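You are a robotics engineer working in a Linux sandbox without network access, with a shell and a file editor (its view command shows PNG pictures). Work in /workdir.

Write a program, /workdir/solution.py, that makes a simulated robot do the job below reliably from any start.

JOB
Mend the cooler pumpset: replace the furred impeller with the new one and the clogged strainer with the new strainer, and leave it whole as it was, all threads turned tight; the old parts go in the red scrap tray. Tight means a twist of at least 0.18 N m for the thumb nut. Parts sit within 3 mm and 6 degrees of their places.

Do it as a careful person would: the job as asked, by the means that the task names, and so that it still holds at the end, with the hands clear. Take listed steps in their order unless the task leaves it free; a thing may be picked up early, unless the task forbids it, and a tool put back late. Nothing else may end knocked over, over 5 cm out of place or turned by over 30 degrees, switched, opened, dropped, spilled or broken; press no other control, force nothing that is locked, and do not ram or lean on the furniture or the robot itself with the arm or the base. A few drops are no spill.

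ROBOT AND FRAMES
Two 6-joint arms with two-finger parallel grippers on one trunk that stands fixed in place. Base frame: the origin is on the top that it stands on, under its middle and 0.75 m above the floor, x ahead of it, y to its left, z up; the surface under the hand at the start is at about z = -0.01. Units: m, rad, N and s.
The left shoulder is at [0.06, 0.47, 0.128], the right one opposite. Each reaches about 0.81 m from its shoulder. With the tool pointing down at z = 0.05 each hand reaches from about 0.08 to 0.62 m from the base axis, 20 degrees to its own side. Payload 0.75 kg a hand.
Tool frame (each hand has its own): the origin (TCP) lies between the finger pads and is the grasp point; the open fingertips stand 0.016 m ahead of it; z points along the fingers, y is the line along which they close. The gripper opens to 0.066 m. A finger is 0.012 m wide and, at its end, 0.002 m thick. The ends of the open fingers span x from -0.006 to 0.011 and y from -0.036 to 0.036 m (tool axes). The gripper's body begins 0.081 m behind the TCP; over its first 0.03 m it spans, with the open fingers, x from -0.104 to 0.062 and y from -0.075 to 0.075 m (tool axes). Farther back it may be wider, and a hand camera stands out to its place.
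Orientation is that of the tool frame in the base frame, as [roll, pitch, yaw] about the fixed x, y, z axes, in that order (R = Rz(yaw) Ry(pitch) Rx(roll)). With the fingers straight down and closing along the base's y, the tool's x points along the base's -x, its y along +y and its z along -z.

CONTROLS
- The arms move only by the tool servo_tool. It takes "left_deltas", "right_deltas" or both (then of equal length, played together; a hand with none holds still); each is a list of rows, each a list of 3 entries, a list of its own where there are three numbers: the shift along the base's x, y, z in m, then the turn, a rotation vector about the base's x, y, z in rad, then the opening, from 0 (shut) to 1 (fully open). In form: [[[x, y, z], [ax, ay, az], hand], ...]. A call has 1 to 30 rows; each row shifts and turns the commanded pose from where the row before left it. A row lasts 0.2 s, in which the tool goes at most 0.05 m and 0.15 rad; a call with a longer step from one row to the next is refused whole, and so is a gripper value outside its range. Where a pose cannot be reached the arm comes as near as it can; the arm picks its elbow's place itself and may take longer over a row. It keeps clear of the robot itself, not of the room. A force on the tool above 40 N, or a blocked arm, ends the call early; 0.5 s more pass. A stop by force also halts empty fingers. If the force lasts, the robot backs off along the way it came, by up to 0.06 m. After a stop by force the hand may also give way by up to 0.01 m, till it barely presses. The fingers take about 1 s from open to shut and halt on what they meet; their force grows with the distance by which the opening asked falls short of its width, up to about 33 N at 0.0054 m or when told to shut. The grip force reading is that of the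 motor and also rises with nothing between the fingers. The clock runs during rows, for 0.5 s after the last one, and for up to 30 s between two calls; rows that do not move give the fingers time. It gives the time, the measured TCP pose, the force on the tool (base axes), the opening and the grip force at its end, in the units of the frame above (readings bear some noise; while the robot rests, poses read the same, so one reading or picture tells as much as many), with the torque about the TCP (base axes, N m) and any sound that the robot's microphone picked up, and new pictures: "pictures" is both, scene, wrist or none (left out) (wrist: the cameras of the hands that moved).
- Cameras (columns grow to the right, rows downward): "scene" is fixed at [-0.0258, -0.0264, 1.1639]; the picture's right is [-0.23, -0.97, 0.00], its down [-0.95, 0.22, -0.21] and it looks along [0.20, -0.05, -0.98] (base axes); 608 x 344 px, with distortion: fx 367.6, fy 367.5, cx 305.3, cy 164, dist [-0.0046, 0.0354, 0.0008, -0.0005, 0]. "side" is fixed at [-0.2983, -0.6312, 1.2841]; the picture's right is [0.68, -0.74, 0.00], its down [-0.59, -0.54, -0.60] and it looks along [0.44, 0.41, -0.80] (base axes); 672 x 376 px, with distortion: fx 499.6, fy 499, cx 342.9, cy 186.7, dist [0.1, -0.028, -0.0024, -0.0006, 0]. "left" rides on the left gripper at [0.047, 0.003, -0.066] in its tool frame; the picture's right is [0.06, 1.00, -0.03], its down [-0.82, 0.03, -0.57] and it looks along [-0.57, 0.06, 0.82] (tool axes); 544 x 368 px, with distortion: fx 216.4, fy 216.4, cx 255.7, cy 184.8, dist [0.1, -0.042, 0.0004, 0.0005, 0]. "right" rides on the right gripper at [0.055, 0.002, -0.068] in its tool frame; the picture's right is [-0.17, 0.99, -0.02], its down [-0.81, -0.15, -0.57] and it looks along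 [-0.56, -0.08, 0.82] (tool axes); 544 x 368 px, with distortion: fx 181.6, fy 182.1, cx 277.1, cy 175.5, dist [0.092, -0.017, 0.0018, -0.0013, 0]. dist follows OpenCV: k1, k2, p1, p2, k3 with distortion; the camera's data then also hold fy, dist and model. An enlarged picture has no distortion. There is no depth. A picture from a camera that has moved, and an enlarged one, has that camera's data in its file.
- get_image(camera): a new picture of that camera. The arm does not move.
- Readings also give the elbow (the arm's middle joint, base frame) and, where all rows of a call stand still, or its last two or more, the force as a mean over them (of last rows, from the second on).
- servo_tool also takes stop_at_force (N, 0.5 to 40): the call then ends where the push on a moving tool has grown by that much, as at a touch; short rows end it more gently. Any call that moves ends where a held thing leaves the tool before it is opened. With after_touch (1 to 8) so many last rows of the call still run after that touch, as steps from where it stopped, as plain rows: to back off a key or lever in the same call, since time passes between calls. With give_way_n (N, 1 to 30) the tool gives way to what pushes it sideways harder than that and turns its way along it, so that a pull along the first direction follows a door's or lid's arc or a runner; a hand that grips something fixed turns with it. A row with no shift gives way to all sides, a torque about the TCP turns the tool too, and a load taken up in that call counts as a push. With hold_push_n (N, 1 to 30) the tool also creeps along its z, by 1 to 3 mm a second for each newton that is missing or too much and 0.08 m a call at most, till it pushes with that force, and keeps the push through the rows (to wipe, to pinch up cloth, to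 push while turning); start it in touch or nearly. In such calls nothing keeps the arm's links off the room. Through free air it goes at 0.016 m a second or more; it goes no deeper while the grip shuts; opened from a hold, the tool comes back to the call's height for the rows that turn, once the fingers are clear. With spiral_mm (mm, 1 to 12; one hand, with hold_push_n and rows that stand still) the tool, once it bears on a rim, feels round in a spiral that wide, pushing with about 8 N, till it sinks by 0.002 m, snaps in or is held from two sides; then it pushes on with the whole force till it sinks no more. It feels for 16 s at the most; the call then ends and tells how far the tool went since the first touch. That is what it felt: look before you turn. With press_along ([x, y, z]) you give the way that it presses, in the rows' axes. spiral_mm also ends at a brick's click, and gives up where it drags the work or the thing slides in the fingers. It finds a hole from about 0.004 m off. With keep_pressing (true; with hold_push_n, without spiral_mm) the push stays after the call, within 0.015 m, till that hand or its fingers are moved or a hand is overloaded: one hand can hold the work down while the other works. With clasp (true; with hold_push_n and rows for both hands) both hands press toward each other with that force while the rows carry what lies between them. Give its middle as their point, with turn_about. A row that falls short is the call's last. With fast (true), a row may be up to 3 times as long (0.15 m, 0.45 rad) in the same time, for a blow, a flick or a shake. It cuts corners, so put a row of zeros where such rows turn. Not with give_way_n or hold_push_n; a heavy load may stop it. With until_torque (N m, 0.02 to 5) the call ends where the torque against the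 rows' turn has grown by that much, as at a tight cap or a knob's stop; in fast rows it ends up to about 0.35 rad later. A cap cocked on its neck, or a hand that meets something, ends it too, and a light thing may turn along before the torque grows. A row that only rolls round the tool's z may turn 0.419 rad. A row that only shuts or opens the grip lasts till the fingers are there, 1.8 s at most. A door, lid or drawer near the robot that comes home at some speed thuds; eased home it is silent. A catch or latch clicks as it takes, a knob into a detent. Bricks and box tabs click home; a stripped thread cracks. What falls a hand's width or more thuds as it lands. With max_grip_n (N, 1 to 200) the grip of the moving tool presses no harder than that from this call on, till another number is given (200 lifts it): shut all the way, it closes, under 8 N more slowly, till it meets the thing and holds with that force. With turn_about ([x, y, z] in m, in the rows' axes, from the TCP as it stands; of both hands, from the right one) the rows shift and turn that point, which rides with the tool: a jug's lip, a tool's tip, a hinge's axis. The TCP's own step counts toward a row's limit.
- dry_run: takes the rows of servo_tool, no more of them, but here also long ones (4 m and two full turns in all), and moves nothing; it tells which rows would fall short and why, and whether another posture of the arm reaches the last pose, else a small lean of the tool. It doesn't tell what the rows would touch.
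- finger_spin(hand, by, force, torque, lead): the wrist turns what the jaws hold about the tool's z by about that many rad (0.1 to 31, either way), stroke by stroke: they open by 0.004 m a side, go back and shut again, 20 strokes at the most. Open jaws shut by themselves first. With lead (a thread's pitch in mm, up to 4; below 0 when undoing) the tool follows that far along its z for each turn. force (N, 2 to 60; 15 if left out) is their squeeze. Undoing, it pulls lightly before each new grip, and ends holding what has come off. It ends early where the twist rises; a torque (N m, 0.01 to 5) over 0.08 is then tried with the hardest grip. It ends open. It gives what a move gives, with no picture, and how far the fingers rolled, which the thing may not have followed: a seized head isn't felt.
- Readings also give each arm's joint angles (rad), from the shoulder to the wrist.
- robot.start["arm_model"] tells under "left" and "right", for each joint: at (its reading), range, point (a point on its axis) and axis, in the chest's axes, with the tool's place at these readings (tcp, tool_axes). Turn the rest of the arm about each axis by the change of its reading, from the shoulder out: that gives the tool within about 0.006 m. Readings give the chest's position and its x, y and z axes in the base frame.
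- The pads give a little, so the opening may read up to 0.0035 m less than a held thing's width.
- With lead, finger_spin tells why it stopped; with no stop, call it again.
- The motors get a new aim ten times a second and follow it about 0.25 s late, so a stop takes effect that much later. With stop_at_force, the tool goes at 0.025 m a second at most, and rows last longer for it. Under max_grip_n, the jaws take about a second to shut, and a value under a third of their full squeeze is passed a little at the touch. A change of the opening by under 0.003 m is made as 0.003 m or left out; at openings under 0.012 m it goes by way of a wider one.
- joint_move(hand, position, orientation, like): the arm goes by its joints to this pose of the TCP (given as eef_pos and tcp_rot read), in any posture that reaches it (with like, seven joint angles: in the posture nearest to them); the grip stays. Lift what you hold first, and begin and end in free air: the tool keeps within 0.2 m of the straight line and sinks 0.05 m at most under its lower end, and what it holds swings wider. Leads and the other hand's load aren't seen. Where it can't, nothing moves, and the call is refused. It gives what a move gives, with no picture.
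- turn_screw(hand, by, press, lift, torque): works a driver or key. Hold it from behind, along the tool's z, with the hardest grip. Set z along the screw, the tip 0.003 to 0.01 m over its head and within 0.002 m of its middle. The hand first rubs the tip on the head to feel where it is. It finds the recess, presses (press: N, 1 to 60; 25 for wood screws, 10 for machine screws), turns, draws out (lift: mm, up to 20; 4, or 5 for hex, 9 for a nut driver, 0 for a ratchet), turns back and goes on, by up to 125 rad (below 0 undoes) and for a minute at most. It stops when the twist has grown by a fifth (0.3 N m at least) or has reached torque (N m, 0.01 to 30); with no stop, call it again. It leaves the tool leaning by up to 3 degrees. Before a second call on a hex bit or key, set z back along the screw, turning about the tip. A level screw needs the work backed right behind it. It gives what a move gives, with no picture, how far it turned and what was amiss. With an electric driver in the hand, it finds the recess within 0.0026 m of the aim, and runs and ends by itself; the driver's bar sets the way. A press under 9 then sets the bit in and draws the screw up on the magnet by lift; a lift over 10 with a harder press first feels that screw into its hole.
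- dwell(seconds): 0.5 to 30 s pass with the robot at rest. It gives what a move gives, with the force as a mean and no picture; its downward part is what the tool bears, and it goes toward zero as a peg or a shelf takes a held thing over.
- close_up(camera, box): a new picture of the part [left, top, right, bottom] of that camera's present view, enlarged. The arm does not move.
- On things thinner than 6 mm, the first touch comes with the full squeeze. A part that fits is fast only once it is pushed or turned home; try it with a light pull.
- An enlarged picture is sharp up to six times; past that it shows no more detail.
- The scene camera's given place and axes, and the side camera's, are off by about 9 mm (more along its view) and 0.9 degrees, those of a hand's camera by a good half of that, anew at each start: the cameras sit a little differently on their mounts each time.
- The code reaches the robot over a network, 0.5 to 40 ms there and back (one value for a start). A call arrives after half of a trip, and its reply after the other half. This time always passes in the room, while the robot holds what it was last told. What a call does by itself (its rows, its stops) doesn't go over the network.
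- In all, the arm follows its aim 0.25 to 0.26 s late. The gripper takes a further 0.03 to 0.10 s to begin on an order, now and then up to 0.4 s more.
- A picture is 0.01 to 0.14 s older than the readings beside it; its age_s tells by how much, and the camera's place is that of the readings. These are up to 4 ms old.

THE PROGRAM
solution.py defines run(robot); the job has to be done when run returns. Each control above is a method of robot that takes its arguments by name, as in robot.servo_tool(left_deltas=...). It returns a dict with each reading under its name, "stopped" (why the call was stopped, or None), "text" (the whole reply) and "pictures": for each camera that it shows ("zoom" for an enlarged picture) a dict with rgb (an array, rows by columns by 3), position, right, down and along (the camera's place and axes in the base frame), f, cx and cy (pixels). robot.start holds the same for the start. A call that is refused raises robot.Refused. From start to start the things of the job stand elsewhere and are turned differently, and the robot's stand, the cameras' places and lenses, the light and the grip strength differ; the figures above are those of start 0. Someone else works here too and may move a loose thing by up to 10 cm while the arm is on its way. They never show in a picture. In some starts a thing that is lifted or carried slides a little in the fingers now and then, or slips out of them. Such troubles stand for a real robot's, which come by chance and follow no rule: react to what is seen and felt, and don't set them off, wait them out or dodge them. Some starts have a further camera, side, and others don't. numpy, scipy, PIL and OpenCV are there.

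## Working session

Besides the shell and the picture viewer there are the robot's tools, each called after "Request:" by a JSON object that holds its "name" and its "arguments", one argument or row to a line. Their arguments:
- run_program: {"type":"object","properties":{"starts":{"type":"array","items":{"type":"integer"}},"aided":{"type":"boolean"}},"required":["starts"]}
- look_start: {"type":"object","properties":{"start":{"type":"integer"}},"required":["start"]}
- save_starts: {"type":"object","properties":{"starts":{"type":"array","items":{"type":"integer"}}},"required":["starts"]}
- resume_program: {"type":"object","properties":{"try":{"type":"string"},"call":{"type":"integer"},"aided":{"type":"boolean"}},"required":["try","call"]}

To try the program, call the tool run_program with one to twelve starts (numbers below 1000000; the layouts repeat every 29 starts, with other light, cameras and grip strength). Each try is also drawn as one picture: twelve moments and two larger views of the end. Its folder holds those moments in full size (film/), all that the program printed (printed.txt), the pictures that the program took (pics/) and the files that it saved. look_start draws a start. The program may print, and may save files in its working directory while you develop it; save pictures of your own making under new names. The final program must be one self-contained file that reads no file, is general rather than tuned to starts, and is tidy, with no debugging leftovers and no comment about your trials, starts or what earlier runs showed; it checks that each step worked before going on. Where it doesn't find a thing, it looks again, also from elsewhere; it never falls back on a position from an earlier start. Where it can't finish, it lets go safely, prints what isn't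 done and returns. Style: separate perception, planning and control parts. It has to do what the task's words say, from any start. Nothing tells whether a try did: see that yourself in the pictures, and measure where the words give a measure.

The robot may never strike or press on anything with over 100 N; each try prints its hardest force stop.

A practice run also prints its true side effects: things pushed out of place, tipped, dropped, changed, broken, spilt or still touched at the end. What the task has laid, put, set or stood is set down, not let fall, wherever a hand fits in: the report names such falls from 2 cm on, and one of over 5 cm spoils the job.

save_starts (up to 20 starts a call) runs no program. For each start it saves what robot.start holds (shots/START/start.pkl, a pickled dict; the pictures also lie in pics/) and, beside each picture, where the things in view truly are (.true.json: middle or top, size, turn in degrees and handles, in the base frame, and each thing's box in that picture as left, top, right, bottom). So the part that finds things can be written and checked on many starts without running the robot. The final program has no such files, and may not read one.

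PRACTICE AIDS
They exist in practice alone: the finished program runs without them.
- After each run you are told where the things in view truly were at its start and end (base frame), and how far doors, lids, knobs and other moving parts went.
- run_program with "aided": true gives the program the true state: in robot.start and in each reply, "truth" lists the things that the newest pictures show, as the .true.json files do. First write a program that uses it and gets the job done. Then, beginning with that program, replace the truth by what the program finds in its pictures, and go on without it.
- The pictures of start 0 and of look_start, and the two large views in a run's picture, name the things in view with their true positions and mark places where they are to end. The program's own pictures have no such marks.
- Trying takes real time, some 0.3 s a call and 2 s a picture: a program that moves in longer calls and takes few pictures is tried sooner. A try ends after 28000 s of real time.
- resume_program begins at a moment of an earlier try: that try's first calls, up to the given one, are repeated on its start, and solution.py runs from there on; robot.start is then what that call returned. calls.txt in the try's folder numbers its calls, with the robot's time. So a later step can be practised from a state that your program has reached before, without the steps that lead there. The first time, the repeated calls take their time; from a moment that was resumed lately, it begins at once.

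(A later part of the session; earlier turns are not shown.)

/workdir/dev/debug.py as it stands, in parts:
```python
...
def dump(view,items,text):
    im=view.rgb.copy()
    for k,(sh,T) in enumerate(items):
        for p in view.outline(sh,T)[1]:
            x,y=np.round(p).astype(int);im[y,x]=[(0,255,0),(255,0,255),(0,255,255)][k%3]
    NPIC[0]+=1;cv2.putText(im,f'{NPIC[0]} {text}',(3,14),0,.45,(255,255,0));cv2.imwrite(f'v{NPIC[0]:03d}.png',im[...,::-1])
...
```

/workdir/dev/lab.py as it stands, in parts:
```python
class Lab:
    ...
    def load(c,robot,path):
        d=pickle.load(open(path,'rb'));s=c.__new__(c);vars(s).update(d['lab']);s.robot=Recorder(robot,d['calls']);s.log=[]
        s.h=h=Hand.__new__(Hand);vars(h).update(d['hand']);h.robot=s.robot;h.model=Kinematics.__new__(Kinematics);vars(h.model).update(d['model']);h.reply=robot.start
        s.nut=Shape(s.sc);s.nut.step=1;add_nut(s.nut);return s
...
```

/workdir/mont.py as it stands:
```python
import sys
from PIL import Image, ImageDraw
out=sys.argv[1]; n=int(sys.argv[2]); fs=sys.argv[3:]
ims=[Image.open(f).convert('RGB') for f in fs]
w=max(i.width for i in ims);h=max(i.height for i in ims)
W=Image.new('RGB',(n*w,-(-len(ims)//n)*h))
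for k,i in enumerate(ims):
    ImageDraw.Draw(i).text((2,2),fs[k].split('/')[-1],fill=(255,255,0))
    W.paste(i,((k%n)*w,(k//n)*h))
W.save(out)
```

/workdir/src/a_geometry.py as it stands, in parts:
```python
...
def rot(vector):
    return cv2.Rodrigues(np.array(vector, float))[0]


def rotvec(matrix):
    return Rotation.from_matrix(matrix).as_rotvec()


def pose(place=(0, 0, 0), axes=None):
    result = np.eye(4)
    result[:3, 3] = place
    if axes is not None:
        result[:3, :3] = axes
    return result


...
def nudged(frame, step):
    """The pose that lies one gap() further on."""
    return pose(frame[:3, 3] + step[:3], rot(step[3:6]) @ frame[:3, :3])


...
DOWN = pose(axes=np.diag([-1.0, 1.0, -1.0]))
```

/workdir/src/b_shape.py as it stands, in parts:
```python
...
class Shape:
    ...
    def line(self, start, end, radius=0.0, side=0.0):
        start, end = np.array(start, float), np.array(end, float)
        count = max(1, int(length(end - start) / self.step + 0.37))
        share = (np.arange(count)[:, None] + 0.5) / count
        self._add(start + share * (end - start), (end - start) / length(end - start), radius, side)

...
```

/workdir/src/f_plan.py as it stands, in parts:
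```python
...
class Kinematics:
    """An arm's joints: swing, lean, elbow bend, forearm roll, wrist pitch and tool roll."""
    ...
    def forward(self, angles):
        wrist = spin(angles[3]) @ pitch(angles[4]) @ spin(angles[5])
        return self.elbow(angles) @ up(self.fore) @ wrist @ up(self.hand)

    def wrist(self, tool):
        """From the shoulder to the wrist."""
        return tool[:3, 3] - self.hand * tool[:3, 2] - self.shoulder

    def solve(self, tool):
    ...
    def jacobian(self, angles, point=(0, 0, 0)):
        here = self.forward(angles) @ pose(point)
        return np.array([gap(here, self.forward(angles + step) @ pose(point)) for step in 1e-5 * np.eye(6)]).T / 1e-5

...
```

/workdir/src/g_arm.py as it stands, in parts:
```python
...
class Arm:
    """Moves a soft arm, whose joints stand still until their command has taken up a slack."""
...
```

```bash
cd /workdir && cut -c1-210 runs/012_start33/log.txt | tail -42 | head -30; ls runs/012_start33 | head -20; ls runs/012_start33 | tail -8
```

```text
[139 209] roll 2.694 cmd 2.697 twist 0.07 False
[145 216] close_on 26.2 of 26.7 hold [-0.96  0.64 48.3 ] [ 0.47 -0.02]
[146 220] roll -2.695 cmd -2.707 twist -0.06 False
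[147 220] watch_mounted 0.48 0.63 rise 1.97 [-0.03 -0.6  -0.   -0.03 -0.53  0.  ] tool [ 0.86  0.44 47.84] [-0.83  0.25] w 0.0262
[149 226] roll 2.697 cmd 2.693 twist 0.03 False
[155 232] close_on 25.9 of 26.7 hold [-0.01  0.23 46.44] [0.01 0.2 ]
[156 236] roll -2.694 cmd -2.708 twist -0.04 False
[157 236] watch_mounted 0.47 0.62 rise 2.67 [-0.23 -0.77  0.   -0.02 -0.6   0.01] tool [ 0.56  0.27 46.02] [-0.69 -0.07] w 0.0259
[159 241] roll 2.692 cmd 2.692 twist 0.02 False
[165 247] close_on 25.9 of 26.7 hold [ 1.47  0.99 44.6 ] [-0.62 -0.38]
[166 251] roll -2.693 cmd -2.706 twist -0.07 False
[167 251] watch_mounted 0.49 0.64 rise 3.43 [-0.24 -0.74 -0.   -0.01 -0.55  0.  ] tool [-0.01 -0.04 43.55] [-1.15 -0.69] w 0.0259
[169 257] roll 2.697 cmd 2.694 twist 0.04 False
[174 262] close_on 26.2 of 26.7 hold [ 0.06  0.43 48.26] [0.61 0.22]
[175 266] roll -2.695 cmd -2.708 twist -0.08 False
[176 266] watch_mounted 0.61 0.57 rise 5.47 [ 0.5  -0.4  -0.   -0.2  -0.1   0.01] tool [ 0.21 -0.17 48.45] [-0.92  0.67] w 0.0262
[178 271] roll 2.689 cmd 2.692 twist 0.05 False
[180 274] close_on 26.2 of 26.7 hold [-0.06  0.02 48.55] [ 0.83 -0.58]
[181 278] roll -2.692 cmd -2.701 twist -0.07 False
[183 280] feed left 9.0 F [-11.5 -24.   -3.3] err [-0.1  -0.4   9.    1.47 -1.25 -0.13]
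[185 280] watch_mounted 0.58 0.62 rise 5.91 [ 0.36 -0.24  0.    0.05 -0.1   0.  ] tool [ 0.54  0.15 47.61] [-3.28 -1.38] w 0.0259
[187 286] roll 2.696 cmd 2.699 twist 0.01 False
[191 290] close_on 25.9 of 26.7 hold [ 1.47 -0.27 47.2 ] [-0.26  0.02]
[192 294] roll -2.696 cmd -2.704 twist -0.02 False
[196 297] feed left -2.3 F [ -5.6 -10.8  -4.6] err [ 2.3  -0.1  -2.3   0.88 -1.2  -0.4 ]
[198 298] Traceback (most recent call last):
  File "solution.py", line 1746, in run
    checkpoint(job,k);log('=====',k,text);action(*a)
                                          ~~~~~~^^^^
  File "solution.py", line 1618, in remove_nut
calls.txt
ck0.pkl
ck1.pkl
ck2.pkl
film
film.png
log.txt
pics
printed.txt
solution.py
trace.pkl
v0004.jpg
v0008.jpg
v0009.jpg
v0010.jpg
v0011.jpg
v0014.jpg
v0016.jpg
v0018.jpg
v0020.jpg
v0135.jpg
v0137.jpg
v0147.jpg
v0157.jpg
v0167.jpg
v0176.jpg
v0185.jpg
v0198.jpg
```

```bash
cd /workdir && python3 mont.py /tmp/m.png 3 runs/012_start3/v0201.jpg runs/012_start3/v0212.jpg runs/012_start3/v0103.jpg runs/012_start33/v0185.jpg runs/012_start33/v0198.jpg $(ls runs/012_start6/v*.jpg | tail -1); ls runs/012_start3/film; cat > /tmp/t.py <<'E'
import pickle,sys,numpy as np
np.set_printoptions(precision=2,suppress=True,linewidth=200)
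tr=pickle.load(open(f'/workdir/runs/{sys.argv[1]}/trace.pkl','rb'))
a,b=int(sys.argv[2]),int(sys.argv[3])
for n,name,k,r in tr:
    if a<=n<=b and name!='close_up':
        s='left' if 'left_deltas' in k or k.get('hand')=='left' else 'right'
        rows=k.get(s+'_deltas',[[[0,0,0],[0,0,0],0]])
        print(n,'%.1f'%r['t'],s[0],len(rows),'d',np.sum([x[0] for x in rows],0)*1e3,'pos',np.array(r[s+'_eef_pos'])*1e3,'F',np.array(r[s+'_force']),'M',np.array(r[s+'_moment']),'w',r[s+'_gripper_width'],r[s+'_grasp_force'],'q',np.array(r[s+'_joint angles'])[[0,1,3,4,5,6]].tolist() if len(sys.argv)>4 else '')
E
cp /tmp/t.py dev/calls.py; python3 dev/calls.py 012_start3 196 220 q
```

```text
00_0s.png
01_18s.png
02_46s.png
03_69s.png
04_88s.png
05_112s.png
06_133s.png
07_170s.png
08_199s.png
09_237s.png
10_299s.png
11_332s.png
196 295.7 l 3 d [0. 0. 0.] pos [230.3  26.3 174.8] F [ 1.5 -4.7  2.3] M [ 0.01  0.19 -0.01] w 0.0238 15.8 q [1.251, 0.438, 1.136, -0.113, 1.599, -2.695]
197 299.2 l 15 d [0. 0. 0.] pos [231.   28.3 177.4] F [-3.4 12.7 -5.8] M [-0.22 -0.02 -0.11] w 0.0238 15.5 q [1.253, 0.414, 1.169, -0.122, 1.569, 2.704]
198 300.2 l 2 d [0.57 2.61 6.82] pos [231.4  27.5 176.5] F [  5.4 -17.2   5.4] M [ 0.29  0.21 -0.02] w 0.0238 15.6 q [1.255, 0.414, 1.171, -0.126, 1.562, 2.704]
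199 301.1 l 2 d [ 0.04 -0.03  2.62] pos [231.2  27.5 176.5] F [-0.3  2.  -5.4] M [-0.34  0.03 -0.07] w 0.0238 16.2 q [1.255, 0.414, 1.171, -0.127, 1.564, 2.704]
200 302.1 l 2 d [ 0.09 -0.67 -8.01] pos [230.9  26.8 174.9] F [  4.5 -15.5   9.7] M [0.33 0.31 0.  ] w 0.0238 16.4 q [1.258, 0.41, 1.183, -0.131, 1.546, 2.707]
202 303.5 l 3 d [0. 0. 0.] pos [231.4  26.1 174.8] F [  4.1 -13.4   4.7] M [0.27 0.13 0.02] w 0.0337 0.0 q [1.258, 0.408, 1.185, -0.133, 1.541, 2.707]
203 307.1 l 15 d [ 0. -0.  0.] pos [232.  29. 180.] F [-2.6  6.3 -2.5] M [ 0.12 -0.03  0.03] w 0.0337 0.0 q [1.253, 0.407, 1.171, -0.129, 1.567, -2.695]
204 308.0 l 2 d [ -1.87  -3.62 -11.94] pos [230.   26.6 170.6] F [-6.  16.8 -5.4] M [-0.18 -0.16 -0.07] w 0.0337 0.0 q [1.253, 0.435, 1.157, -0.115, 1.58, -2.697]
205 309.0 l 2 d [-0.05 -0.76  3.45] pos [230.   26.3 173.3] F [-5.4 20.2 -6.5] M [-0.25 -0.18 -0.05] w 0.0337 0.2 q [1.253, 0.438, 1.143, -0.115, 1.592, -2.697]
206 309.9 l 2 d [-0.86  0.66  7.12] pos [229.9  25.5 173.2] F [ 0.9  1.5 -2. ] M [0.13 0.09 0.  ] w 0.0337 0.0 q [1.255, 0.438, 1.143, -0.115, 1.588, -2.695]
207 311.7 l 3 d [0. 0. 0.] pos [229.7  24.7 173.3] F [-1.4  6.6  0.6] M [-0.34  0.02 -0.09] w 0.024 13.9 q [1.257, 0.438, 1.143, -0.119, 1.585, -2.693]
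208 315.2 l 15 d [0. 0. 0.] pos [231.2  26.7 175.9] F [-2.6 16.6 -7.9] M [-0.29 -0.07 -0.07] w 0.0238 16.5 q [1.255, 0.414, 1.173, -0.126, 1.557, 2.695]
209 316.2 l 2 d [1.16 0.42 7.41] pos [231.   24.3 176.5] F [  3.2 -10.1   1.7] M [0.29 0.12 0.09] w 0.0238 16.4 q [1.26, 0.414, 1.171, -0.133, 1.548, 2.695]
210 317.1 l 2 d [ 0.03 -0.02  2.62] pos [231.   24.4 176.5] F [-0.7  5.1 -7.2] M [-0.32 -0.06  0.  ] w 0.0238 16.1 q [1.26, 0.414, 1.171, -0.133, 1.548, 2.693]
211 318.1 l 2 d [-0.31 -2.22 -6.6 ] pos [230.5  21.6 173.9] F [  5.5 -16.3   6.6] M [0.32 0.21 0.05] w 0.0238 16.7 q [1.264, 0.414, 1.182, -0.138, 1.527, 2.693]
213 319.6 l 3 d [0. 0. 0.] pos [230.8  20.9 173.1] F [  6.  -18.9   4.8] M [ 0.3   0.14 -0.01] w 0.0339 0.1 q [1.264, 0.412, 1.185, -0.138, 1.518, 2.695]
214 323.1 l 15 d [0. 0. 0.] pos [229.7  23.6 182.6] F [-1.1  5.  -0.3] M [0.17 0.09 0.06] w 0.0339 0.0 q [1.264, 0.401, 1.169, -0.134, 1.546, -2.695]
215 324.0 l 2 d [  0.76   0.5  -25.78] pos [228.1  25.2 158.4] F [-6.  18.9 -6.4] M [-0.24 -0.14  0.02] w 0.0339 0.1 q [1.258, 0.466, 1.148, -0.115, 1.59, -2.709]
216 325.0 l 2 d [ 1.09  2.46 35.37] pos [230.2  25.5 175.1] F [-0.7  1.4 -8.1] M [-0.29 -0.03 -0.01] w 0.0339 0.1 q [1.253, 0.438, 1.138, -0.115, 1.595, -2.714]
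217 325.9 l 2 d [ -0.23  -1.21 -10.57] pos [230.5  25.1 175.3] F [ 0.2  0.5 -2.1] M [0.07 0.09 0.02] w 0.0339 0.0 q [1.253, 0.438, 1.136, -0.115, 1.593, -2.714]
218 327.7 l 3 d [0. 0. 0.] pos [231.4  25.4 175.5] F [ 1.9 -4.1  1.4] M [0.23 0.05 0.03] w 0.0238 14.3 q [1.251, 0.438, 1.138, -0.119, 1.592, -2.714]
219 331.3 l 15 d [0. 0. 0.] pos [241.3  48.1 174. ] F [-1.5 -0.6  7. ] M [-0.29 -0.16 -0.21] w 0.0139 3.6 q [1.23, 0.419, 1.176, -0.152, 1.637, 2.524]
220 332.2 l 2 d [ 0.28  1.33 12.13] pos [242.7  48.8 174.6] F [-2.1  7.9 -8.3] M [-0.15 -0.14 -0.05] w 0.0 26.2 q [1.227, 0.419, 1.175, -0.152, 1.639, 2.52]
```

View /tmp/m.png

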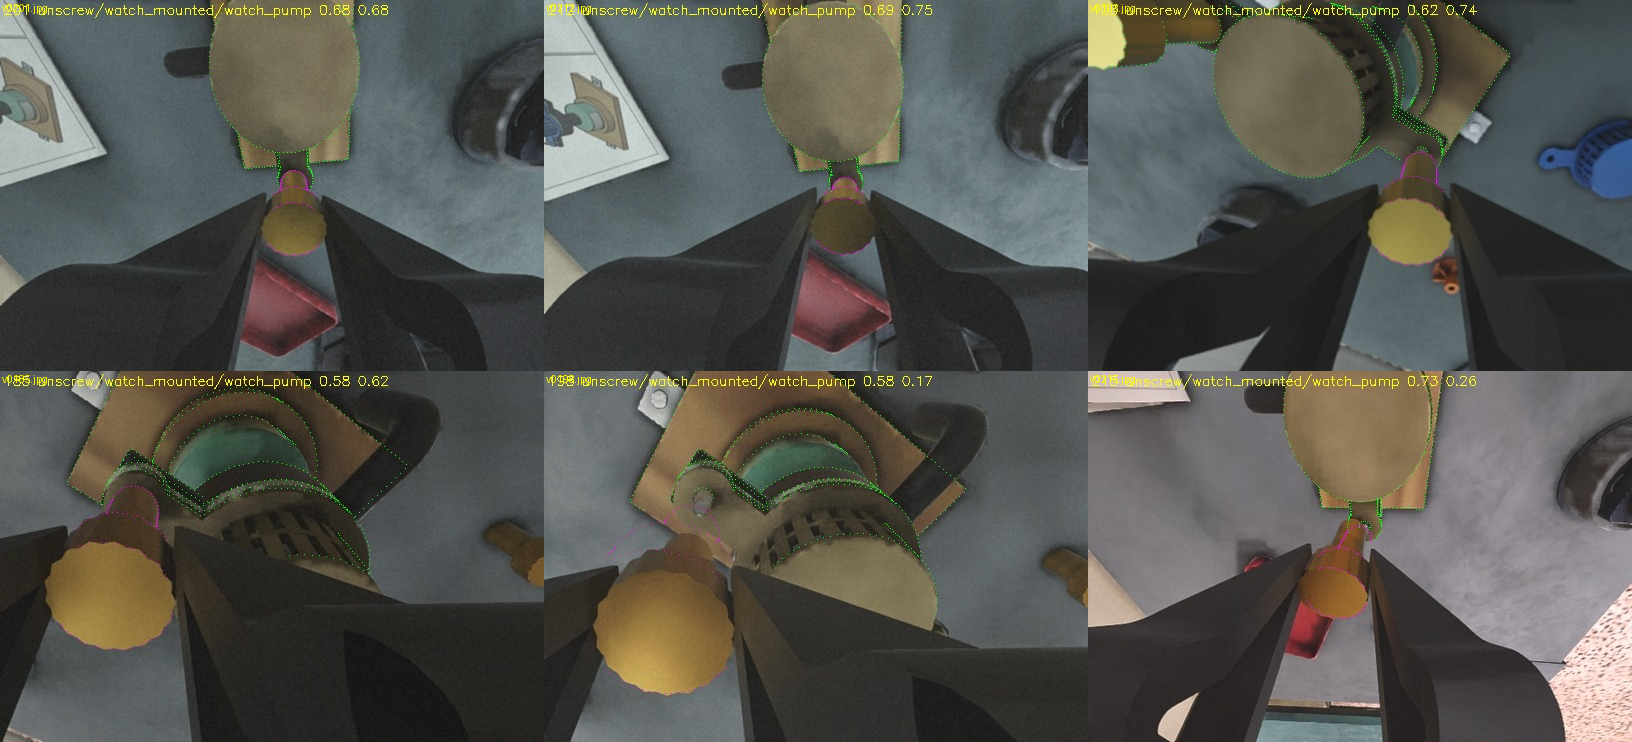

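```bash
cd /workdir && cat > dev/cmd.py <<'E'
import sys;sys.path.insert(0,'/workdir/dev')
from lib import *
run,side,a,b=sys.argv[1],sys.argv[2],int(sys.argv[3]),int(sys.argv[4])
tr=pickle.load(open(f'/workdir/runs/{run}/trace.pkl','rb'))
st=pickle.load(open(glob.glob('/workdir/shots/%s/start.pkl'%run.split('start')[1])[0],'rb'))
K=Kinematics(st,side)
def T(r): return pose(r[side+'_eef_pos'],Rotation.from_euler('xyz',r[side+'_tcp_rot']).as_matrix())
C=T(st)
np.set_printoptions(precision=1,suppress=True,linewidth=220,sign=' ',floatmode='fixed')
for n,name,k,r in tr:
    if name!='servo_tool' or side+'_deltas' not in k: continue
    for row in k[side+'_deltas']: C=nudged(C,np.r_[row[0],row[1]])
    if r['stopped']: C=T(r)
    if a<=n<=b: print(n,'%2d'%len(k[side+'_deltas']),'cmd',K.solve(C)[:5]*1e3,'lag',(K.solve(C)-K.solve(T(r)))*1e3,'z %.1f %.1f'%(C[2,3]*1e3,T(r)[2,3]*1e3),'w %.0f'%(r[side+'_gripper_width']*1e3),np.array(r[side+'_force']))
E
ls shots; python3 dev/cmd.py 012_start3 left 124 220
```

```text
0
1
10
11
12
13
14
2
3
4
5
6
7
8
9
127  3 cmd [ 221.3 -158.8 1528.9   -4.1 1775.6] lag [-38.4   0.4  14.8  18.5 -24.1 -34.7] z 289.8 294.3 w 33 [-7.6 -0.2 -6.6]
128 22 cmd [-1280.9   612.6   796.5   126.6  1721.8] lag [  3.1 -19.5  -0.6  -6.2  -0.5   0.3] z 228.1 218.8 w 33 [  7.6 -23.2   8.8]
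130  4 cmd [-1233.9   632.6   865.4   103.5  1671.2] lag [  6.1   2.3 -16.5  -6.5   8.9   3.8] z 197.6 193.9 w 33 [  2.1 -10.0   4.0]
132  3 cmd [-1233.9   632.6   865.4   103.5  1671.2] lag [  6.1   2.3 -16.5  -6.5   8.9   3.8] z 197.6 193.9 w 33 [ 3.1 -9.9  3.9]
133 11 cmd [-1233.9   632.6   865.4   103.5  1671.2] lag [  5.4 -15.3  31.9 -15.0 -54.6   6.5] z 197.6 200.4 w 33 [-1.2  5.1  0.2]
134  4 cmd [-1242.1   582.1  1000.8    87.3  1520.3] lag [  6.1 -45.9  37.2 -12.3 -53.7   2.7] z 180.8 170.3 w 33 [  7.2 -21.5   5.3]
135  2 cmd [-1232.2   582.1  1007.7   102.2  1517.2] lag [ 11.7 -41.0  29.9 -12.2 -50.1  11.7] z 178.9 168.7 w 33 [  6.5 -21.2   4.3]
136  2 cmd [-1232.2   582.1  1007.7    91.7  1512.3] lag [ 11.0 -39.5  26.3 -16.8 -52.4   8.6] z 178.7 168.2 w 33 [  2.5 -10.4  -0.3]
137  2 cmd [-1232.2   582.1  1007.7    91.7  1505.9] lag [ 11.3 -39.0  25.9 -18.0 -47.5   6.1] z 178.8 168.3 w 33 [  5.6 -18.3   3.2]
138  2 cmd [-1234.3   599.1  1006.7    94.7  1510.4] lag [  9.1 -22.7  25.7 -16.0 -46.2   5.7] z 171.0 168.2 w 33 [  4.4 -12.6   3.8]
139  3 cmd [-1234.3   599.1  1006.7    94.7  1510.4] lag [ 12.4 -22.4  24.6 -10.5 -43.1   6.1] z 171.0 167.9 w 23 [  2.3 -12.8   3.1]
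140 15 cmd [-1234.3   599.1  1006.7    94.7  1510.4] lag [ 16.4   2.7 -15.1 -18.5   1.8   3.7] z 171.0 168.1 w 23 [-5.3  7.2 -4.3]
142  3 cmd [-1234.3   599.1  1006.7    94.7  1510.4] lag [ 15.6   2.2  -9.3 -23.5 -19.0   3.8] z 171.0 169.7 w 33 [-5.0 13.9 -6.6]
143 15 cmd [-1234.3   599.1  1006.7    94.7  1510.4] lag [  4.6 -11.4  27.2 -14.1 -47.1  11.3] z 171.0 174.0 w 33 [ 1.5 -1.0  2.2]
144  2 cmd [-1249.4   620.7   985.9    94.7  1532.1] lag [  2.9  -2.0  12.2 -14.3 -43.6   2.0] z 166.9 170.0 w 33 [-6.3 18.8 -6.0]
145  2 cmd [-1241.1   628.4   973.8    94.7  1532.1] lag [ 10.1  -0.7  10.7 -13.3 -45.1   5.2] z 166.9 170.1 w 33 [-7.0 18.1 -7.2]
146  2 cmd [-1238.6   628.4   973.8    94.7  1521.4] lag [ 12.4  -4.0  16.2 -17.2 -49.7   9.7] z 166.9 170.2 w 33 [-2.6  7.7 -0.6]
147  2 cmd [-1235.9   628.4   973.8    90.1  1539.4] lag [  8.4  -7.4  20.3 -13.1 -50.9   0.4] z 166.8 169.7 w 33 [-4.4 13.5 -4.0]
148  2 cmd [-1238.4   616.1   978.8    93.1  1534.9] lag [  6.6 -17.9  22.9 -14.5 -50.1   4.0] z 171.2 169.9 w 33 [ 2.5 -4.1  2.2]
149  3 cmd [-1238.4   616.1   978.8    93.1  1534.9] lag [  8.7 -17.6  21.5 -14.0 -43.3   4.8] z 171.2 169.6 w 24 [  4.6 -17.0  10.6]
150 15 cmd [-1238.4   616.1   978.8    93.1  1534.9] lag [ 12.9   3.6 -11.8 -20.1  -6.8  -1.5] z 171.2 169.8 w 24 [-4.0 13.6 -5.8]
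152  3 cmd [-1238.4   616.1   978.8    93.1  1534.9] lag [ 13.3   3.8 -11.7 -24.5 -10.0   3.5] z 171.2 170.0 w 34 [-2.4  5.4 -3.3]
153 15 cmd [-1238.4   616.1   978.8    93.1  1534.9] lag [  4.4  -9.3  23.5 -16.1 -51.5   8.9] z 171.2 174.2 w 34 [-3.4 10.4 -2.2]
154  2 cmd [-1249.8   625.7   975.1    93.1  1534.9] lag [  3.9  -2.2  17.7 -15.1 -44.9   1.1] z 167.8 172.4 w 34 [-3.6 12.4 -3.3]
155  2 cmd [-1239.9   629.3   975.1    93.1  1534.9] lag [  9.4  -8.8  23.5 -16.5 -50.6   5.6] z 166.0 169.3 w 34 [-7.1 18.6 -7.0]
156  2 cmd [-1242.4   610.3   980.1    96.1  1530.4] lag [  6.2 -27.4  28.0 -13.9 -49.6   0.5] z 173.7 169.3 w 34 [  4.2 -11.1   4.1]
157  3 cmd [-1242.4   610.3   980.1    96.1  1530.4] lag [  6.7 -26.9  27.3 -16.6 -48.3  -0.8] z 173.7 169.4 w 24 [-0.8  0.6  0.1]
158 15 cmd [-1242.4   610.3   980.1    96.1  1530.4] lag [ 11.0  -3.6  -7.9 -20.7 -11.2  -1.6] z 173.7 170.0 w 24 [-4.4 15.9 -6.5]
160  3 cmd [-1242.4   610.3   980.1    96.1  1530.4] lag [ 11.4  -3.9  -3.7 -24.4 -23.8   2.5] z 173.7 171.2 w 34 [-4.0 14.1 -7.3]
161 15 cmd [-1242.4   610.3   980.1    96.1  1530.4] lag [  3.2  -8.1  21.9 -10.2 -50.3   8.0] z 173.7 176.6 w 34 [-4.9 15.0 -4.9]
162  2 cmd [-1242.4   626.2   970.5    91.4  1539.0] lag [  6.0  -7.2  19.8 -18.3 -47.8   5.5] z 168.9 171.8 w 34 [-5.6 17.8 -7.1]
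163  2 cmd [-1244.9   607.2   975.5    94.4  1534.5] lag [  6.2 -26.3  27.6 -17.4 -50.5   3.9] z 176.5 172.6 w 34 [ 2.4 -7.8  2.6]
164  3 cmd [-1244.9   607.2   975.5    94.4  1534.5] lag [  4.3 -27.0  29.1 -16.1 -54.0   3.6] z 176.5 172.7 w 24 [ 4.1 -8.8  3.5]
165 15 cmd [-1244.9   607.2   975.5    94.4  1534.5] lag [  8.6  -3.1  -7.7 -23.7 -14.6   7.0] z 176.5 173.2 w 24 [-4.0 18.4 -6.8]
167  3 cmd [-1244.9   607.2   975.5    94.4  1534.5] lag [  9.8  -2.5  -6.5 -21.9 -17.4   8.0] z 176.5 173.8 w 34 [-3.1 10.7 -6.7]
168 15 cmd [-1244.9   607.2   975.5    94.4  1534.5] lag [  5.3 -11.5  27.3 -14.5 -47.8   5.8] z 176.5 179.5 w 34 [ 0.5 -3.2  4.9]
169  2 cmd [-1244.9   621.9   975.5    93.2  1542.9] lag [  5.4  -3.0  27.6 -16.0 -44.3   4.5] z 169.4 176.6 w 34 [ 0.0  0.4  3.5]
170  2 cmd [-1244.9   630.6   975.5    91.9  1546.5] lag [  7.3  -6.8  30.6 -17.7 -47.2   4.1] z 165.2 171.6 w 34 [ 0.3  1.0  3.5]
171  2 cmd [-1247.4   611.6   977.2    94.9  1542.0] lag [  4.7 -25.0  28.5 -13.5 -46.4   4.5] z 173.9 170.8 w 34 [  4.5 -13.0   6.1]
172  3 cmd [-1247.4   611.6   977.2    94.9  1542.0] lag [  3.8 -25.4  23.7 -18.4 -44.9   7.0] z 173.9 169.3 w 24 [ 2.0 -1.2  0.2]
173 15 cmd [-1247.4   611.6   977.2    94.9  1542.0] lag [  6.2  -6.8  -2.8 -24.8 -16.0   5.4] z 173.9 170.3 w 24 [-2.5 14.9 -7.4]
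174  2 cmd [-1248.8   590.9   997.8   104.9  1520.6] lag [  8.1 -23.0   9.3 -22.0 -27.8  15.4] z 177.8 170.1 w 24 [  7.3 -18.5   6.4]
175  2 cmd [-1248.8   591.6   988.1   105.0  1530.4] lag [  8.4 -22.1  -0.6 -22.8 -17.8  18.0] z 180.4 170.2 w 24 [  4.5 -10.6   0.0]
176  2 cmd [-1252.5   587.8  1021.0   113.1  1496.5] lag [  8.4 -10.9   7.6 -23.6 -23.2  10.0] z 172.5 170.1 w 24 [  6.2 -16.0  10.5]
178  3 cmd [-1252.5   587.8  1021.0   113.1  1496.5] lag [  8.9 -11.3   7.1 -21.4 -22.3  10.6] z 172.5 169.7 w 34 [  4.1 -10.4   3.8]
179 15 cmd [-1252.5   587.8  1021.0   113.1  1496.5] lag [  3.8 -12.1  22.2 -11.8 -47.7  10.2] z 172.5 173.6 w 34 [-1.7  5.5 -1.5]
180  2 cmd [-1250.2   618.1   981.0   102.4  1532.2] lag [  8.7  -4.7  17.4 -17.5 -43.5   7.8] z 169.8 173.2 w 34 [-6.1 18.9 -7.3]
181  2 cmd [-1245.1   618.1   978.5    95.8  1532.2] lag [  9.7  -7.4  18.4 -15.8 -46.8   6.0] z 170.4 172.8 w 34 [-3.4 11.9 -3.6]
182  2 cmd [-1243.4   618.1   975.2    95.8  1532.2] lag [  9.0  -9.6  20.9 -14.4 -48.3   7.0] z 171.4 173.4 w 34 [-5.9 17.8 -7.4]
183  2 cmd [-1245.2   604.0   980.2    97.4  1532.5] lag [  7.2 -23.1  24.5 -15.4 -46.2   2.3] z 176.7 173.3 w 34 [-0.2  4.3 -3.1]
184  3 cmd [-1245.2   604.0   980.2    97.4  1532.5] lag [  6.3 -23.7  25.5 -18.2 -47.7   1.4] z 176.7 173.4 w 24 [-1.8  7.8 -0.5]
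185 15 cmd [-1245.2   604.0   980.2    97.4  1532.5] lag [  9.0   1.3  -2.3 -24.4 -21.4   9.0] z 176.7 177.1 w 24 [-3.7 15.9 -8.6]
186  2 cmd [-1247.0   578.5   993.6   109.0  1520.2] lag [ 11.2 -22.5   3.1 -22.0 -21.0  10.5] z 185.1 175.7 w 24 [  5.7 -18.8   4.9]
187  2 cmd [-1247.0   579.4   983.6   109.1  1530.1] lag [ 12.3 -22.2  -6.2 -23.2 -14.2  12.5] z 187.7 175.7 w 24 [-0.8  1.6 -6.7]
188  2 cmd [-1252.2   577.9  1015.7   119.5  1496.2] lag [ 10.5 -15.5   6.9 -20.5 -25.6   8.1] z 179.0 174.1 w 24 [  5.7 -16.5   8.3]
190  3 cmd [-1252.2   577.9  1015.7   119.5  1496.2] lag [ 10.4 -14.9  -3.4 -20.6 -16.1  10.3] z 179.0 171.3 w 34 [  5.9 -16.1   4.3]
191 15 cmd [-1252.2   577.9  1015.7   119.5  1496.2] lag [  4.6 -13.0  22.4 -12.2 -44.4  10.0] z 179.0 179.7 w 34 [ 1.1 -5.0  2.6]
192  2 cmd [-1248.4   627.5   966.5   101.5  1550.5] lag [  9.2  -3.4  13.1 -16.6 -43.7   6.2] z 169.6 172.4 w 34 [-6.7 18.4 -7.0]
193  2 cmd [-1243.8   627.5   958.0    97.2  1550.5] lag [ 12.4  -5.5  15.3 -17.3 -46.1   4.3] z 172.1 174.5 w 34 [-7.0 18.5 -6.5]
194  2 cmd [-1240.9   627.5   958.0    97.2  1550.5] lag [ 11.3  -7.2  20.2 -16.1 -49.6  -0.7] z 172.1 175.1 w 34 [-6.6 17.6 -6.5]
195  2 cmd [-1243.4   612.4   963.0    99.0  1551.9] lag [  8.3 -20.3  21.1 -15.2 -46.6   4.1] z 177.9 174.9 w 34 [ 3.2 -7.2  3.4]
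196  3 cmd [-1243.4   612.4   963.0    99.0  1551.9] lag [  8.9 -20.3  20.8 -15.1 -46.4   4.8] z 177.9 174.8 w 24 [ 1.5 -4.7  2.3]
197 15 cmd [-1243.4   612.4   963.0    99.0  1551.9] lag [  9.6   3.6  -9.0 -23.3 -19.2   8.3] z 177.9 177.4 w 24 [-3.4 12.7 -5.8]
198  2 cmd [-1244.3   586.3   982.3   108.2  1537.2] lag [ 10.0 -22.7   7.4 -17.9 -26.7  10.4] z 184.7 176.5 w 24 [  5.4 -17.2   5.4]
199  2 cmd [-1244.3   587.2   972.2   108.3  1547.2] lag [ 11.5 -22.3  -2.1 -20.4 -18.0  12.9] z 187.3 176.5 w 24 [-0.3  2.0 -5.4]
200  2 cmd [-1247.0   587.1   999.5   114.4  1516.9] lag [ 11.2 -17.4  11.7 -17.7 -30.7   7.8] z 179.3 174.9 w 24 [  4.5 -15.5   9.7]
202  3 cmd [-1247.0   587.1   999.5   114.4  1516.9] lag [ 10.9 -17.8  12.0 -18.3 -27.0   7.9] z 179.3 174.8 w 34 [  4.1 -13.4   4.7]
203 15 cmd [-1247.0   587.1   999.5   114.4  1516.9] lag [  5.5 -15.6  26.3 -12.7 -53.1  10.7] z 179.3 180.0 w 34 [-2.6  6.3 -2.5]
204  2 cmd [-1247.0   626.4   975.7    99.6  1536.1] lag [  5.8  -4.5  16.7 -14.7 -46.7   7.2] z 167.4 170.6 w 34 [-6.0 16.8 -5.4]
205  2 cmd [-1247.0   626.4   964.2    98.1  1544.5] lag [  5.9  -5.7  16.0 -16.2 -48.1   8.2] z 170.8 173.3 w 34 [-5.4 20.2 -6.5]
206  2 cmd [-1249.5   608.5   969.2   101.1  1540.0] lag [  4.5 -23.2  20.2 -14.0 -48.2   7.2] z 177.9 173.2 w 34 [ 0.9  1.5 -2.0]
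207  3 cmd [-1249.5   608.5   969.2   101.1  1540.0] lag [  7.0 -24.9  22.9 -17.9 -48.2   9.9] z 177.9 173.3 w 24 [-1.4  6.6  0.6]
208 15 cmd [-1249.5   608.5   969.2   101.1  1540.0] lag [  5.5  -1.5  -6.0 -24.6 -20.5   0.6] z 177.9 175.9 w 24 [-2.6 16.6 -7.9]
209  2 cmd [-1251.6   586.1   981.3   112.5  1522.3] lag [  8.3 -23.5   6.8 -20.1 -28.3  12.5] z 185.3 176.5 w 24 [  3.2 -10.1   1.7]
210  2 cmd [-1251.6   586.9   971.3   112.6  1532.2] lag [  8.2 -22.1  -4.1 -20.0 -17.8  11.8] z 188.0 176.5 w 24 [-0.7  5.1 -7.2]
211  2 cmd [-1256.4   585.5   996.3   119.4  1497.4] lag [  8.3 -23.1  11.1 -18.3 -30.6   6.2] z 181.4 173.9 w 24 [  5.5 -16.3   6.6]
213  3 cmd [-1256.4   585.5   996.3   119.4  1497.4] lag [  8.2 -22.7   7.7 -18.4 -23.2   7.0] z 181.4 173.1 w 34 [  6.0 -18.9   4.8]
214 15 cmd [-1256.4   585.5   996.3   119.4  1497.4] lag [  6.5 -12.0  22.9 -13.1 -50.2  12.8] z 181.4 182.6 w 34 [-1.1  5.0 -0.3]
215  2 cmd [-1246.4   660.2   960.7    99.3  1549.7] lag [ 11.3  -0.2   7.5 -15.4 -41.4   8.0] z 155.6 158.4 w 34 [-6.0 18.9 -6.4]
216  2 cmd [-1242.6   590.6   954.4    99.3  1549.7] lag [ 10.7 -43.2  15.0 -15.5 -48.0  11.1] z 191.0 175.1 w 34 [-0.7  1.4 -8.1]
217  2 cmd [-1245.1   609.6   959.4   102.3  1545.2] lag [  8.0 -23.5  19.5 -12.9 -49.5   5.2] z 180.4 175.3 w 34 [ 0.2  0.5 -2.1]
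218  3 cmd [-1245.1   609.6   959.4   102.3  1545.2] lag [  6.7 -22.5  18.6 -14.6 -48.2   6.1] z 180.4 175.5 w 24 [ 1.9 -4.1  1.4]
219 15 cmd [-1231.3   613.7   981.0   153.1  1637.6] lag [ 0.0  0.0  0.0  0.0  0.0  0.0] z 174.0 174.0 w 14 [-1.5 -0.6  7.0]
220  2 cmd [-1228.8   593.4   971.3   150.9  1647.3] lag [ -1.4 -20.2  -7.8  -1.0   7.5   5.5] z 186.1 174.6 w 0 [-2.1  7.9 -8.3]
```

```bash
cd /workdir && cat > dev/cmd2.py <<'E'
import sys;sys.path.insert(0,'/workdir/dev')
from lib import *
from scipy.optimize import least_squares
np.set_printoptions(precision=1,suppress=True,linewidth=220,sign=' ',floatmode='fixed')
for run in ['012_start3','012_start6']:
  tr=pickle.load(open(f'/workdir/runs/{run}/trace.pkl','rb'))
  st=pickle.load(open(glob.glob('/workdir/shots/%s/start.pkl'%run.split('start')[1])[0],'rb'))
  for side in ('left','right'):
    K=Kinematics(st,side)
    def T(r): return pose(r[side+'_eef_pos'],Rotation.from_euler('xyz',r[side+'_tcp_rot']).as_matrix())
    C=T(st);L=[]
    for n,name,k,r in tr:
        if name!='servo_tool' or side+'_deltas' not in k: continue
        for row in k[side+'_deltas']: C=nudged(C,np.r_[row[0],row[1]])
        if r['stopped']: break
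        if r[side+'_grasp_force']<2:L.append((C,K.solve(T(r)),n))
    def res(x):
        return np.array([K.solve(pose(x[:3])@C@pose(axes=rot(x[3:6])))-q for C,q,n in L])
    s=least_squares(lambda x:(res(x)/Arm.SLACK).ravel(),np.zeros(6))
    print(run,side,'start',T(st)[:3,3]*1e3,rotvec((DOWN@T(st))[:3,:3])*1e3,'fit',s.x*1e3)
    print('  std0',res(np.zeros(6)).std(0)*1e3,'std',res(s.x).std(0)*1e3,'mean',res(s.x).mean(0)*1e3)
    print('  first',res(s.x)[:8]*1e3)
E
python3 dev/cmd2.py
```

```text
012_start3 left start [ 282.3   69.6  306.8] [-10.6   5.0  -0.4] fit [ -2.3   3.2   8.5  19.6 -10.1   0.1]
  std0 [ 11.9  14.1  15.9  11.6  18.5  10.9] std [  3.1  13.7   7.3   2.1   3.4   3.7] mean [ -0.3 -17.1  -3.4  -1.0  -2.7   0.0]
  first [[  6.0   4.3 -12.8  -0.1  -0.1   3.4]
 [  5.5   1.0 -12.5  -0.9   0.0   2.8]
 [  4.7  -3.3  -8.8   0.3  -3.5  -1.6]
 [  5.7  -4.8  -6.9   0.4  -4.7   5.5]
 [ -1.6 -52.1  14.0  -2.5  -7.7  -4.6]
 [  2.6  -8.7  -6.3   0.0  -2.1   0.0]
 [ -5.5  -1.5 -12.8   3.9   0.7  -6.4]
 [ -5.9  -1.6 -12.2  -3.5   0.1  -7.3]]
012_start3 right start [ 291.3 -202.1  328.8] [10.6  7.0 -0.6] fit [ -1.2  -2.2   5.6 -12.1 -11.1   0.9]
  std0 [ 10.4  13.9  11.1  12.1  10.3  10.3] std [  2.8  12.7   7.7   2.6   4.3   5.0] mean [  0.0 -18.5  -2.4   0.6  -2.2  -0.0]
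  first [[ -0.7   1.6   3.1  -0.4  -4.5   2.8]
 [  0.3   2.3   1.1  -0.4  -3.3   3.8]
 [  2.2  -1.7   4.3  -3.0  -7.3   8.6]
 [  2.4  -3.1   4.0  -3.1  -6.5  -0.2]
 [  6.6 -38.5   1.9  -2.6  -2.4   6.9]
 [  0.7  -1.6 -13.7   2.0  -0.1  -4.0]
 [ -1.9  -8.5  -8.8   2.0  -0.7  -5.2]
 [  0.5  -2.4 -17.6   2.1   5.0   6.1]]
012_start6 left start [ 276.9   88.5  329.0] [-10.6   7.0   0.4] fit [ -1.4   3.7   8.4  17.9 -12.8  -1.7]
  std0 [ 10.7  22.2  24.1  11.2  23.1  10.7] std [  2.8  14.9   6.0   2.6   4.4   4.0] mean [  0.0 -15.4  -3.0  -0.4  -2.5  -0.0]
  first [[  7.9   4.1  -1.3  -4.7  -5.0   2.7]
 [  3.7   3.7  -1.4   0.2  -1.6   1.3]
 [  1.7   0.8   0.9   2.3  -5.1  -6.7]
 [  2.0  -1.7   1.3   2.3  -5.8  -1.4]
 [ -2.6  -3.9  -5.3   1.0   3.2  -2.1]
 [ -2.8 -13.2   1.8  -3.0 -15.0  -4.0]
 [  3.6   1.7 -14.0   1.9  -0.5   3.2]
 [  0.2   0.1 -10.9   1.9  -1.9   1.8]]
012_start6 right start [ 307.5 -176.0  329.4] [ 8.6  5.0  1.6] fit [ -1.7  -2.2   6.3 -12.5 -10.1   1.9]
  std0 [  9.9  14.3  10.4  12.9  10.3  10.6] std [  2.9  14.0   7.0   2.3   4.3   5.0] mean [  0.2 -20.8  -2.9   1.3  -2.5   0.0]
  first [[  2.4  11.9   1.7   0.5  -8.5   4.9]
 [  2.5   4.1   1.3  -1.7  -8.1   4.6]
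 [  3.8   0.4   3.3  -3.5 -12.0   8.3]
 [ -1.0   0.1   3.9  -0.4 -12.2   5.1]
 [  1.2 -47.8   9.0  -0.7  -6.8   0.4]
 [  2.6  -0.5 -18.9  -0.6   0.1  -0.9]
 [ -1.5 -11.1  -3.2  -0.1  -4.7  -3.7]
 [  0.8  -9.9  -3.5   0.8  -1.2   7.2]]
```

```bash
cd /workdir && cat dev/plot.py && cat > dev/cmd3.py <<'E'
import sys;sys.path.insert(0,'/workdir/dev')
from lib import *
from scipy.optimize import least_squares
np.set_printoptions(precision=1,suppress=True,linewidth=220,sign=' ',floatmode='fixed')
sets=[]
for run in sys.argv[1:]:
  tr=pickle.load(open(f'{run}/trace.pkl','rb'))
  st=pickle.load(open('/workdir/shots/%d/start.pkl'%(int(run.split('start')[1])%29),'rb'))
  for side in ('left','right'):
    K=Kinematics(st,side)
    def T(r): return pose(r[side+'_eef_pos'],Rotation.from_euler('xyz',r[side+'_tcp_rot']).as_matrix())
    C=T(st);L=[];q0=K.solve(C)
    for n,name,k,r in tr:
        if name!='servo_tool' or side+'_deltas' not in k: continue
        path=[K.solve(C)]
        for row in k[side+'_deltas']: C=nudged(C,np.r_[row[0],row[1]]);path.append(K.solve(C))
        if r['stopped']: break
        q=K.solve(T(r));d=np.diff(path,axis=0)
        # last direction with enough travel
        w=np.zeros(6)
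        for s in d: w=np.clip(w+s,-Arm.SLACK*1.5,Arm.SLACK*1.5)
        dirn=np.sign(w)*(np.abs(q-q0)>0.004)*((np.sign(w)==np.sign(q-q0))&(len(d)<3)|(np.abs(w)>1.49*Arm.SLACK))
        if abs(path[-1][5]-path[0][5])>1 and np.abs(d[:,:5]).max()<1e-3: dirn[:5]=0
        if r[side+'_grasp_force']<2:L.append((C,q,dirn,n,len(d),np.array(r[side+'_force']),np.array(r[side+'_moment'])))
        q0=q
    sets.append((run,side,K,L))
def feats(K,q):
    W=K.wrist(K.forward(q));r=np.hypot(*W[:2]);e=K.fore*np.sin(q[1]+q[2]);return np.array([0,r-.45,e-.3,0,0,0])
def lags(x,K,L): return np.array([K.solve(pose(x[:3])@l[0]@pose(axes=rot(x[3:6])))-l[1] for l in L])
FE=[np.array([feats(K,l[1]) for l in L]) for _,_,K,L in sets]
def res(p,split=False):
    a,b,c,d=p[:24].reshape(4,6);out=[]
    for i,(run,side,K,L) in enumerate(sets):
        D=np.array([l[2] for l in L]);F=FE[i]
        out.append((lags(p[24+6*i:30+6*i],K,L)-(a+b*F)-D*(c+d*F))*np.abs(D))
    return out if split else np.r_[np.concatenate(out).ravel()/.003,p[:24]/.2]
s=least_squares(res,np.zeros(24+6*len(sets)),loss='soft_l1',max_nfev=8,x_scale=.01)
print(s.x[:24].reshape(4,6)*1e3);print(s.x[24:].reshape(-1,6)*1e3)
for o in res(s.x,True): print(np.sqrt((o**2).sum(0)/(o!=0).sum(0))*1e3,(o!=0).sum(0))
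pickle.dump((sets,FE,s.x),open('/tmp/lag.pkl','wb'))
im=np.full((900,1500,3),255,np.uint8)
for i,(run,side,K,L) in enumerate(sets):
    G=lags(s.x[24+6*i:30+6*i],K,L)
    for l,g,f in zip(L,G,FE[i]):
        tau=K.jacobian(l[1]).T@np.r_[l[5],l[6]]
        for j in range(6):
            col={1:(0,0,255),-1:(255,0,0),0:(160,160,160)}[int(l[2][j])]
            x=f[j]*800 if j in(1,2) else (i-2.5)*50+l[4]
            cv2.circle(im,(int(250+500*(j%3)+x),int(200+450*(j//3)-g[j]*(4000 if j==1 else 8000))),3 if l[4]>2 else 2,col,-1 if l[4]>2 else 1)
for j in range(6): cv2.line(im,(500*(j%3)+20,200+450*(j//3)),(500*(j%3)+480,200+450*(j//3)),(0,0,0))
cv2.imwrite('/tmp/m.png',im)
E
python3 dev/cmd3.py runs/012_start*
```

```text
import numpy as np, cv2
COL=[(200,0,0),(0,0,220),(0,150,0),(200,0,200),(0,150,150),(100,100,100)]
def panel(series,title='',w=300,h=220,lines=True):
    im=np.full((h,w,3),255,np.uint8)
    X=np.concatenate([np.ravel(s[0]) for s in series]);Y=np.concatenate([np.ravel(s[1]) for s in series])
    x0,x1,y0,y1=np.nanmin(X),np.nanmax(X)+1e-9,np.nanmin(Y),np.nanmax(Y)+1e-9
    f=lambda x,y:(int(10+(x-x0)/(x1-x0)*(w-20)),int(h-22-(y-y0)/(y1-y0)*(h-40)))
    if y0<0<y1:cv2.line(im,f(x0,0),f(x1,0),(200,200,200))
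    if x0<0<x1:cv2.line(im,f(0,y0),f(0,y1),(200,200,200))
    for k,(x,y) in enumerate(series):
        P=[f(a,b) for a,b in zip(x,y) if np.isfinite(a+b)]
        for i,p in enumerate(P):
            cv2.circle(im,p,2,COL[k%6],-1)
            if i and lines:cv2.line(im,P[i-1],p,COL[k%6])
    cv2.putText(im,title,(5,12),0,.4,(0,0,0));cv2.putText(im,f'x {x0:.3g}..{x1:.3g} y {y0:.3g}..{y1:.3g}',(5,h-5),0,.4,(0,0,0))
    cv2.rectangle(im,(0,0),(w-1,h-1),(0,0,0))
    return im
def grid(ims,n,out):
    h=max(i.shape[0] for i in ims);w=max(i.shape[1] for i in ims)
    W=np.zeros((-(-len(ims)//n)*h,n*w,3),np.uint8)
    for k,i in enumerate(ims):W[(k//n)*h:(k//n)*h+i.shape[0],(k%n)*w:(k%n)*w+i.shape[1]]=i
    cv2.imwrite(out,W[...,::-1])
[[ -4.8 -17.7   0.4   0.7  -6.4  -8.1]
 [ -0.0  -1.0   0.1   0.0  -0.0  -0.0]
 [  1.9  15.6   7.1   0.9   3.6   2.9]
 [  0.0  -0.1  -0.0  -0.0  -0.0   0.0]]
[[ -4.2   1.7   6.9  18.5  -9.6  -2.4]
 [  0.4  -3.0   3.9  -9.7 -12.4  -2.1]
 [ -3.1  -2.7   3.0  -2.5  -3.0   1.6]
 [-20.4  89.9  -1.0 -11.5 -17.2  15.6]
 [ -3.3   1.7   5.5  19.5 -13.2  -3.5]
 [ -0.0  -2.7   4.3 -10.7 -10.5  -1.3]]
[ 2.6  6.5  5.3  2.8  3.6  2.7] [ 15  16  22  15  26  31]
[ 4.4  5.3  3.1  4.0  3.5  5.0] [ 11  10  22  11  19  25]
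[  8.8  14.5  40.3   6.7  20.8   6.5] [ 4  3  4  3  3  5]
[ 18.7   8.3  15.0   2.8  10.9  40.0] [ 12  15  31  18  36  28]
[ 2.2  9.1  6.0  2.1  6.8  2.5] [ 10  16  13  11  19  24]
[ 3.8  6.3  3.5  3.4  3.4  4.9] [ 11  11  20  17  20  29]
```

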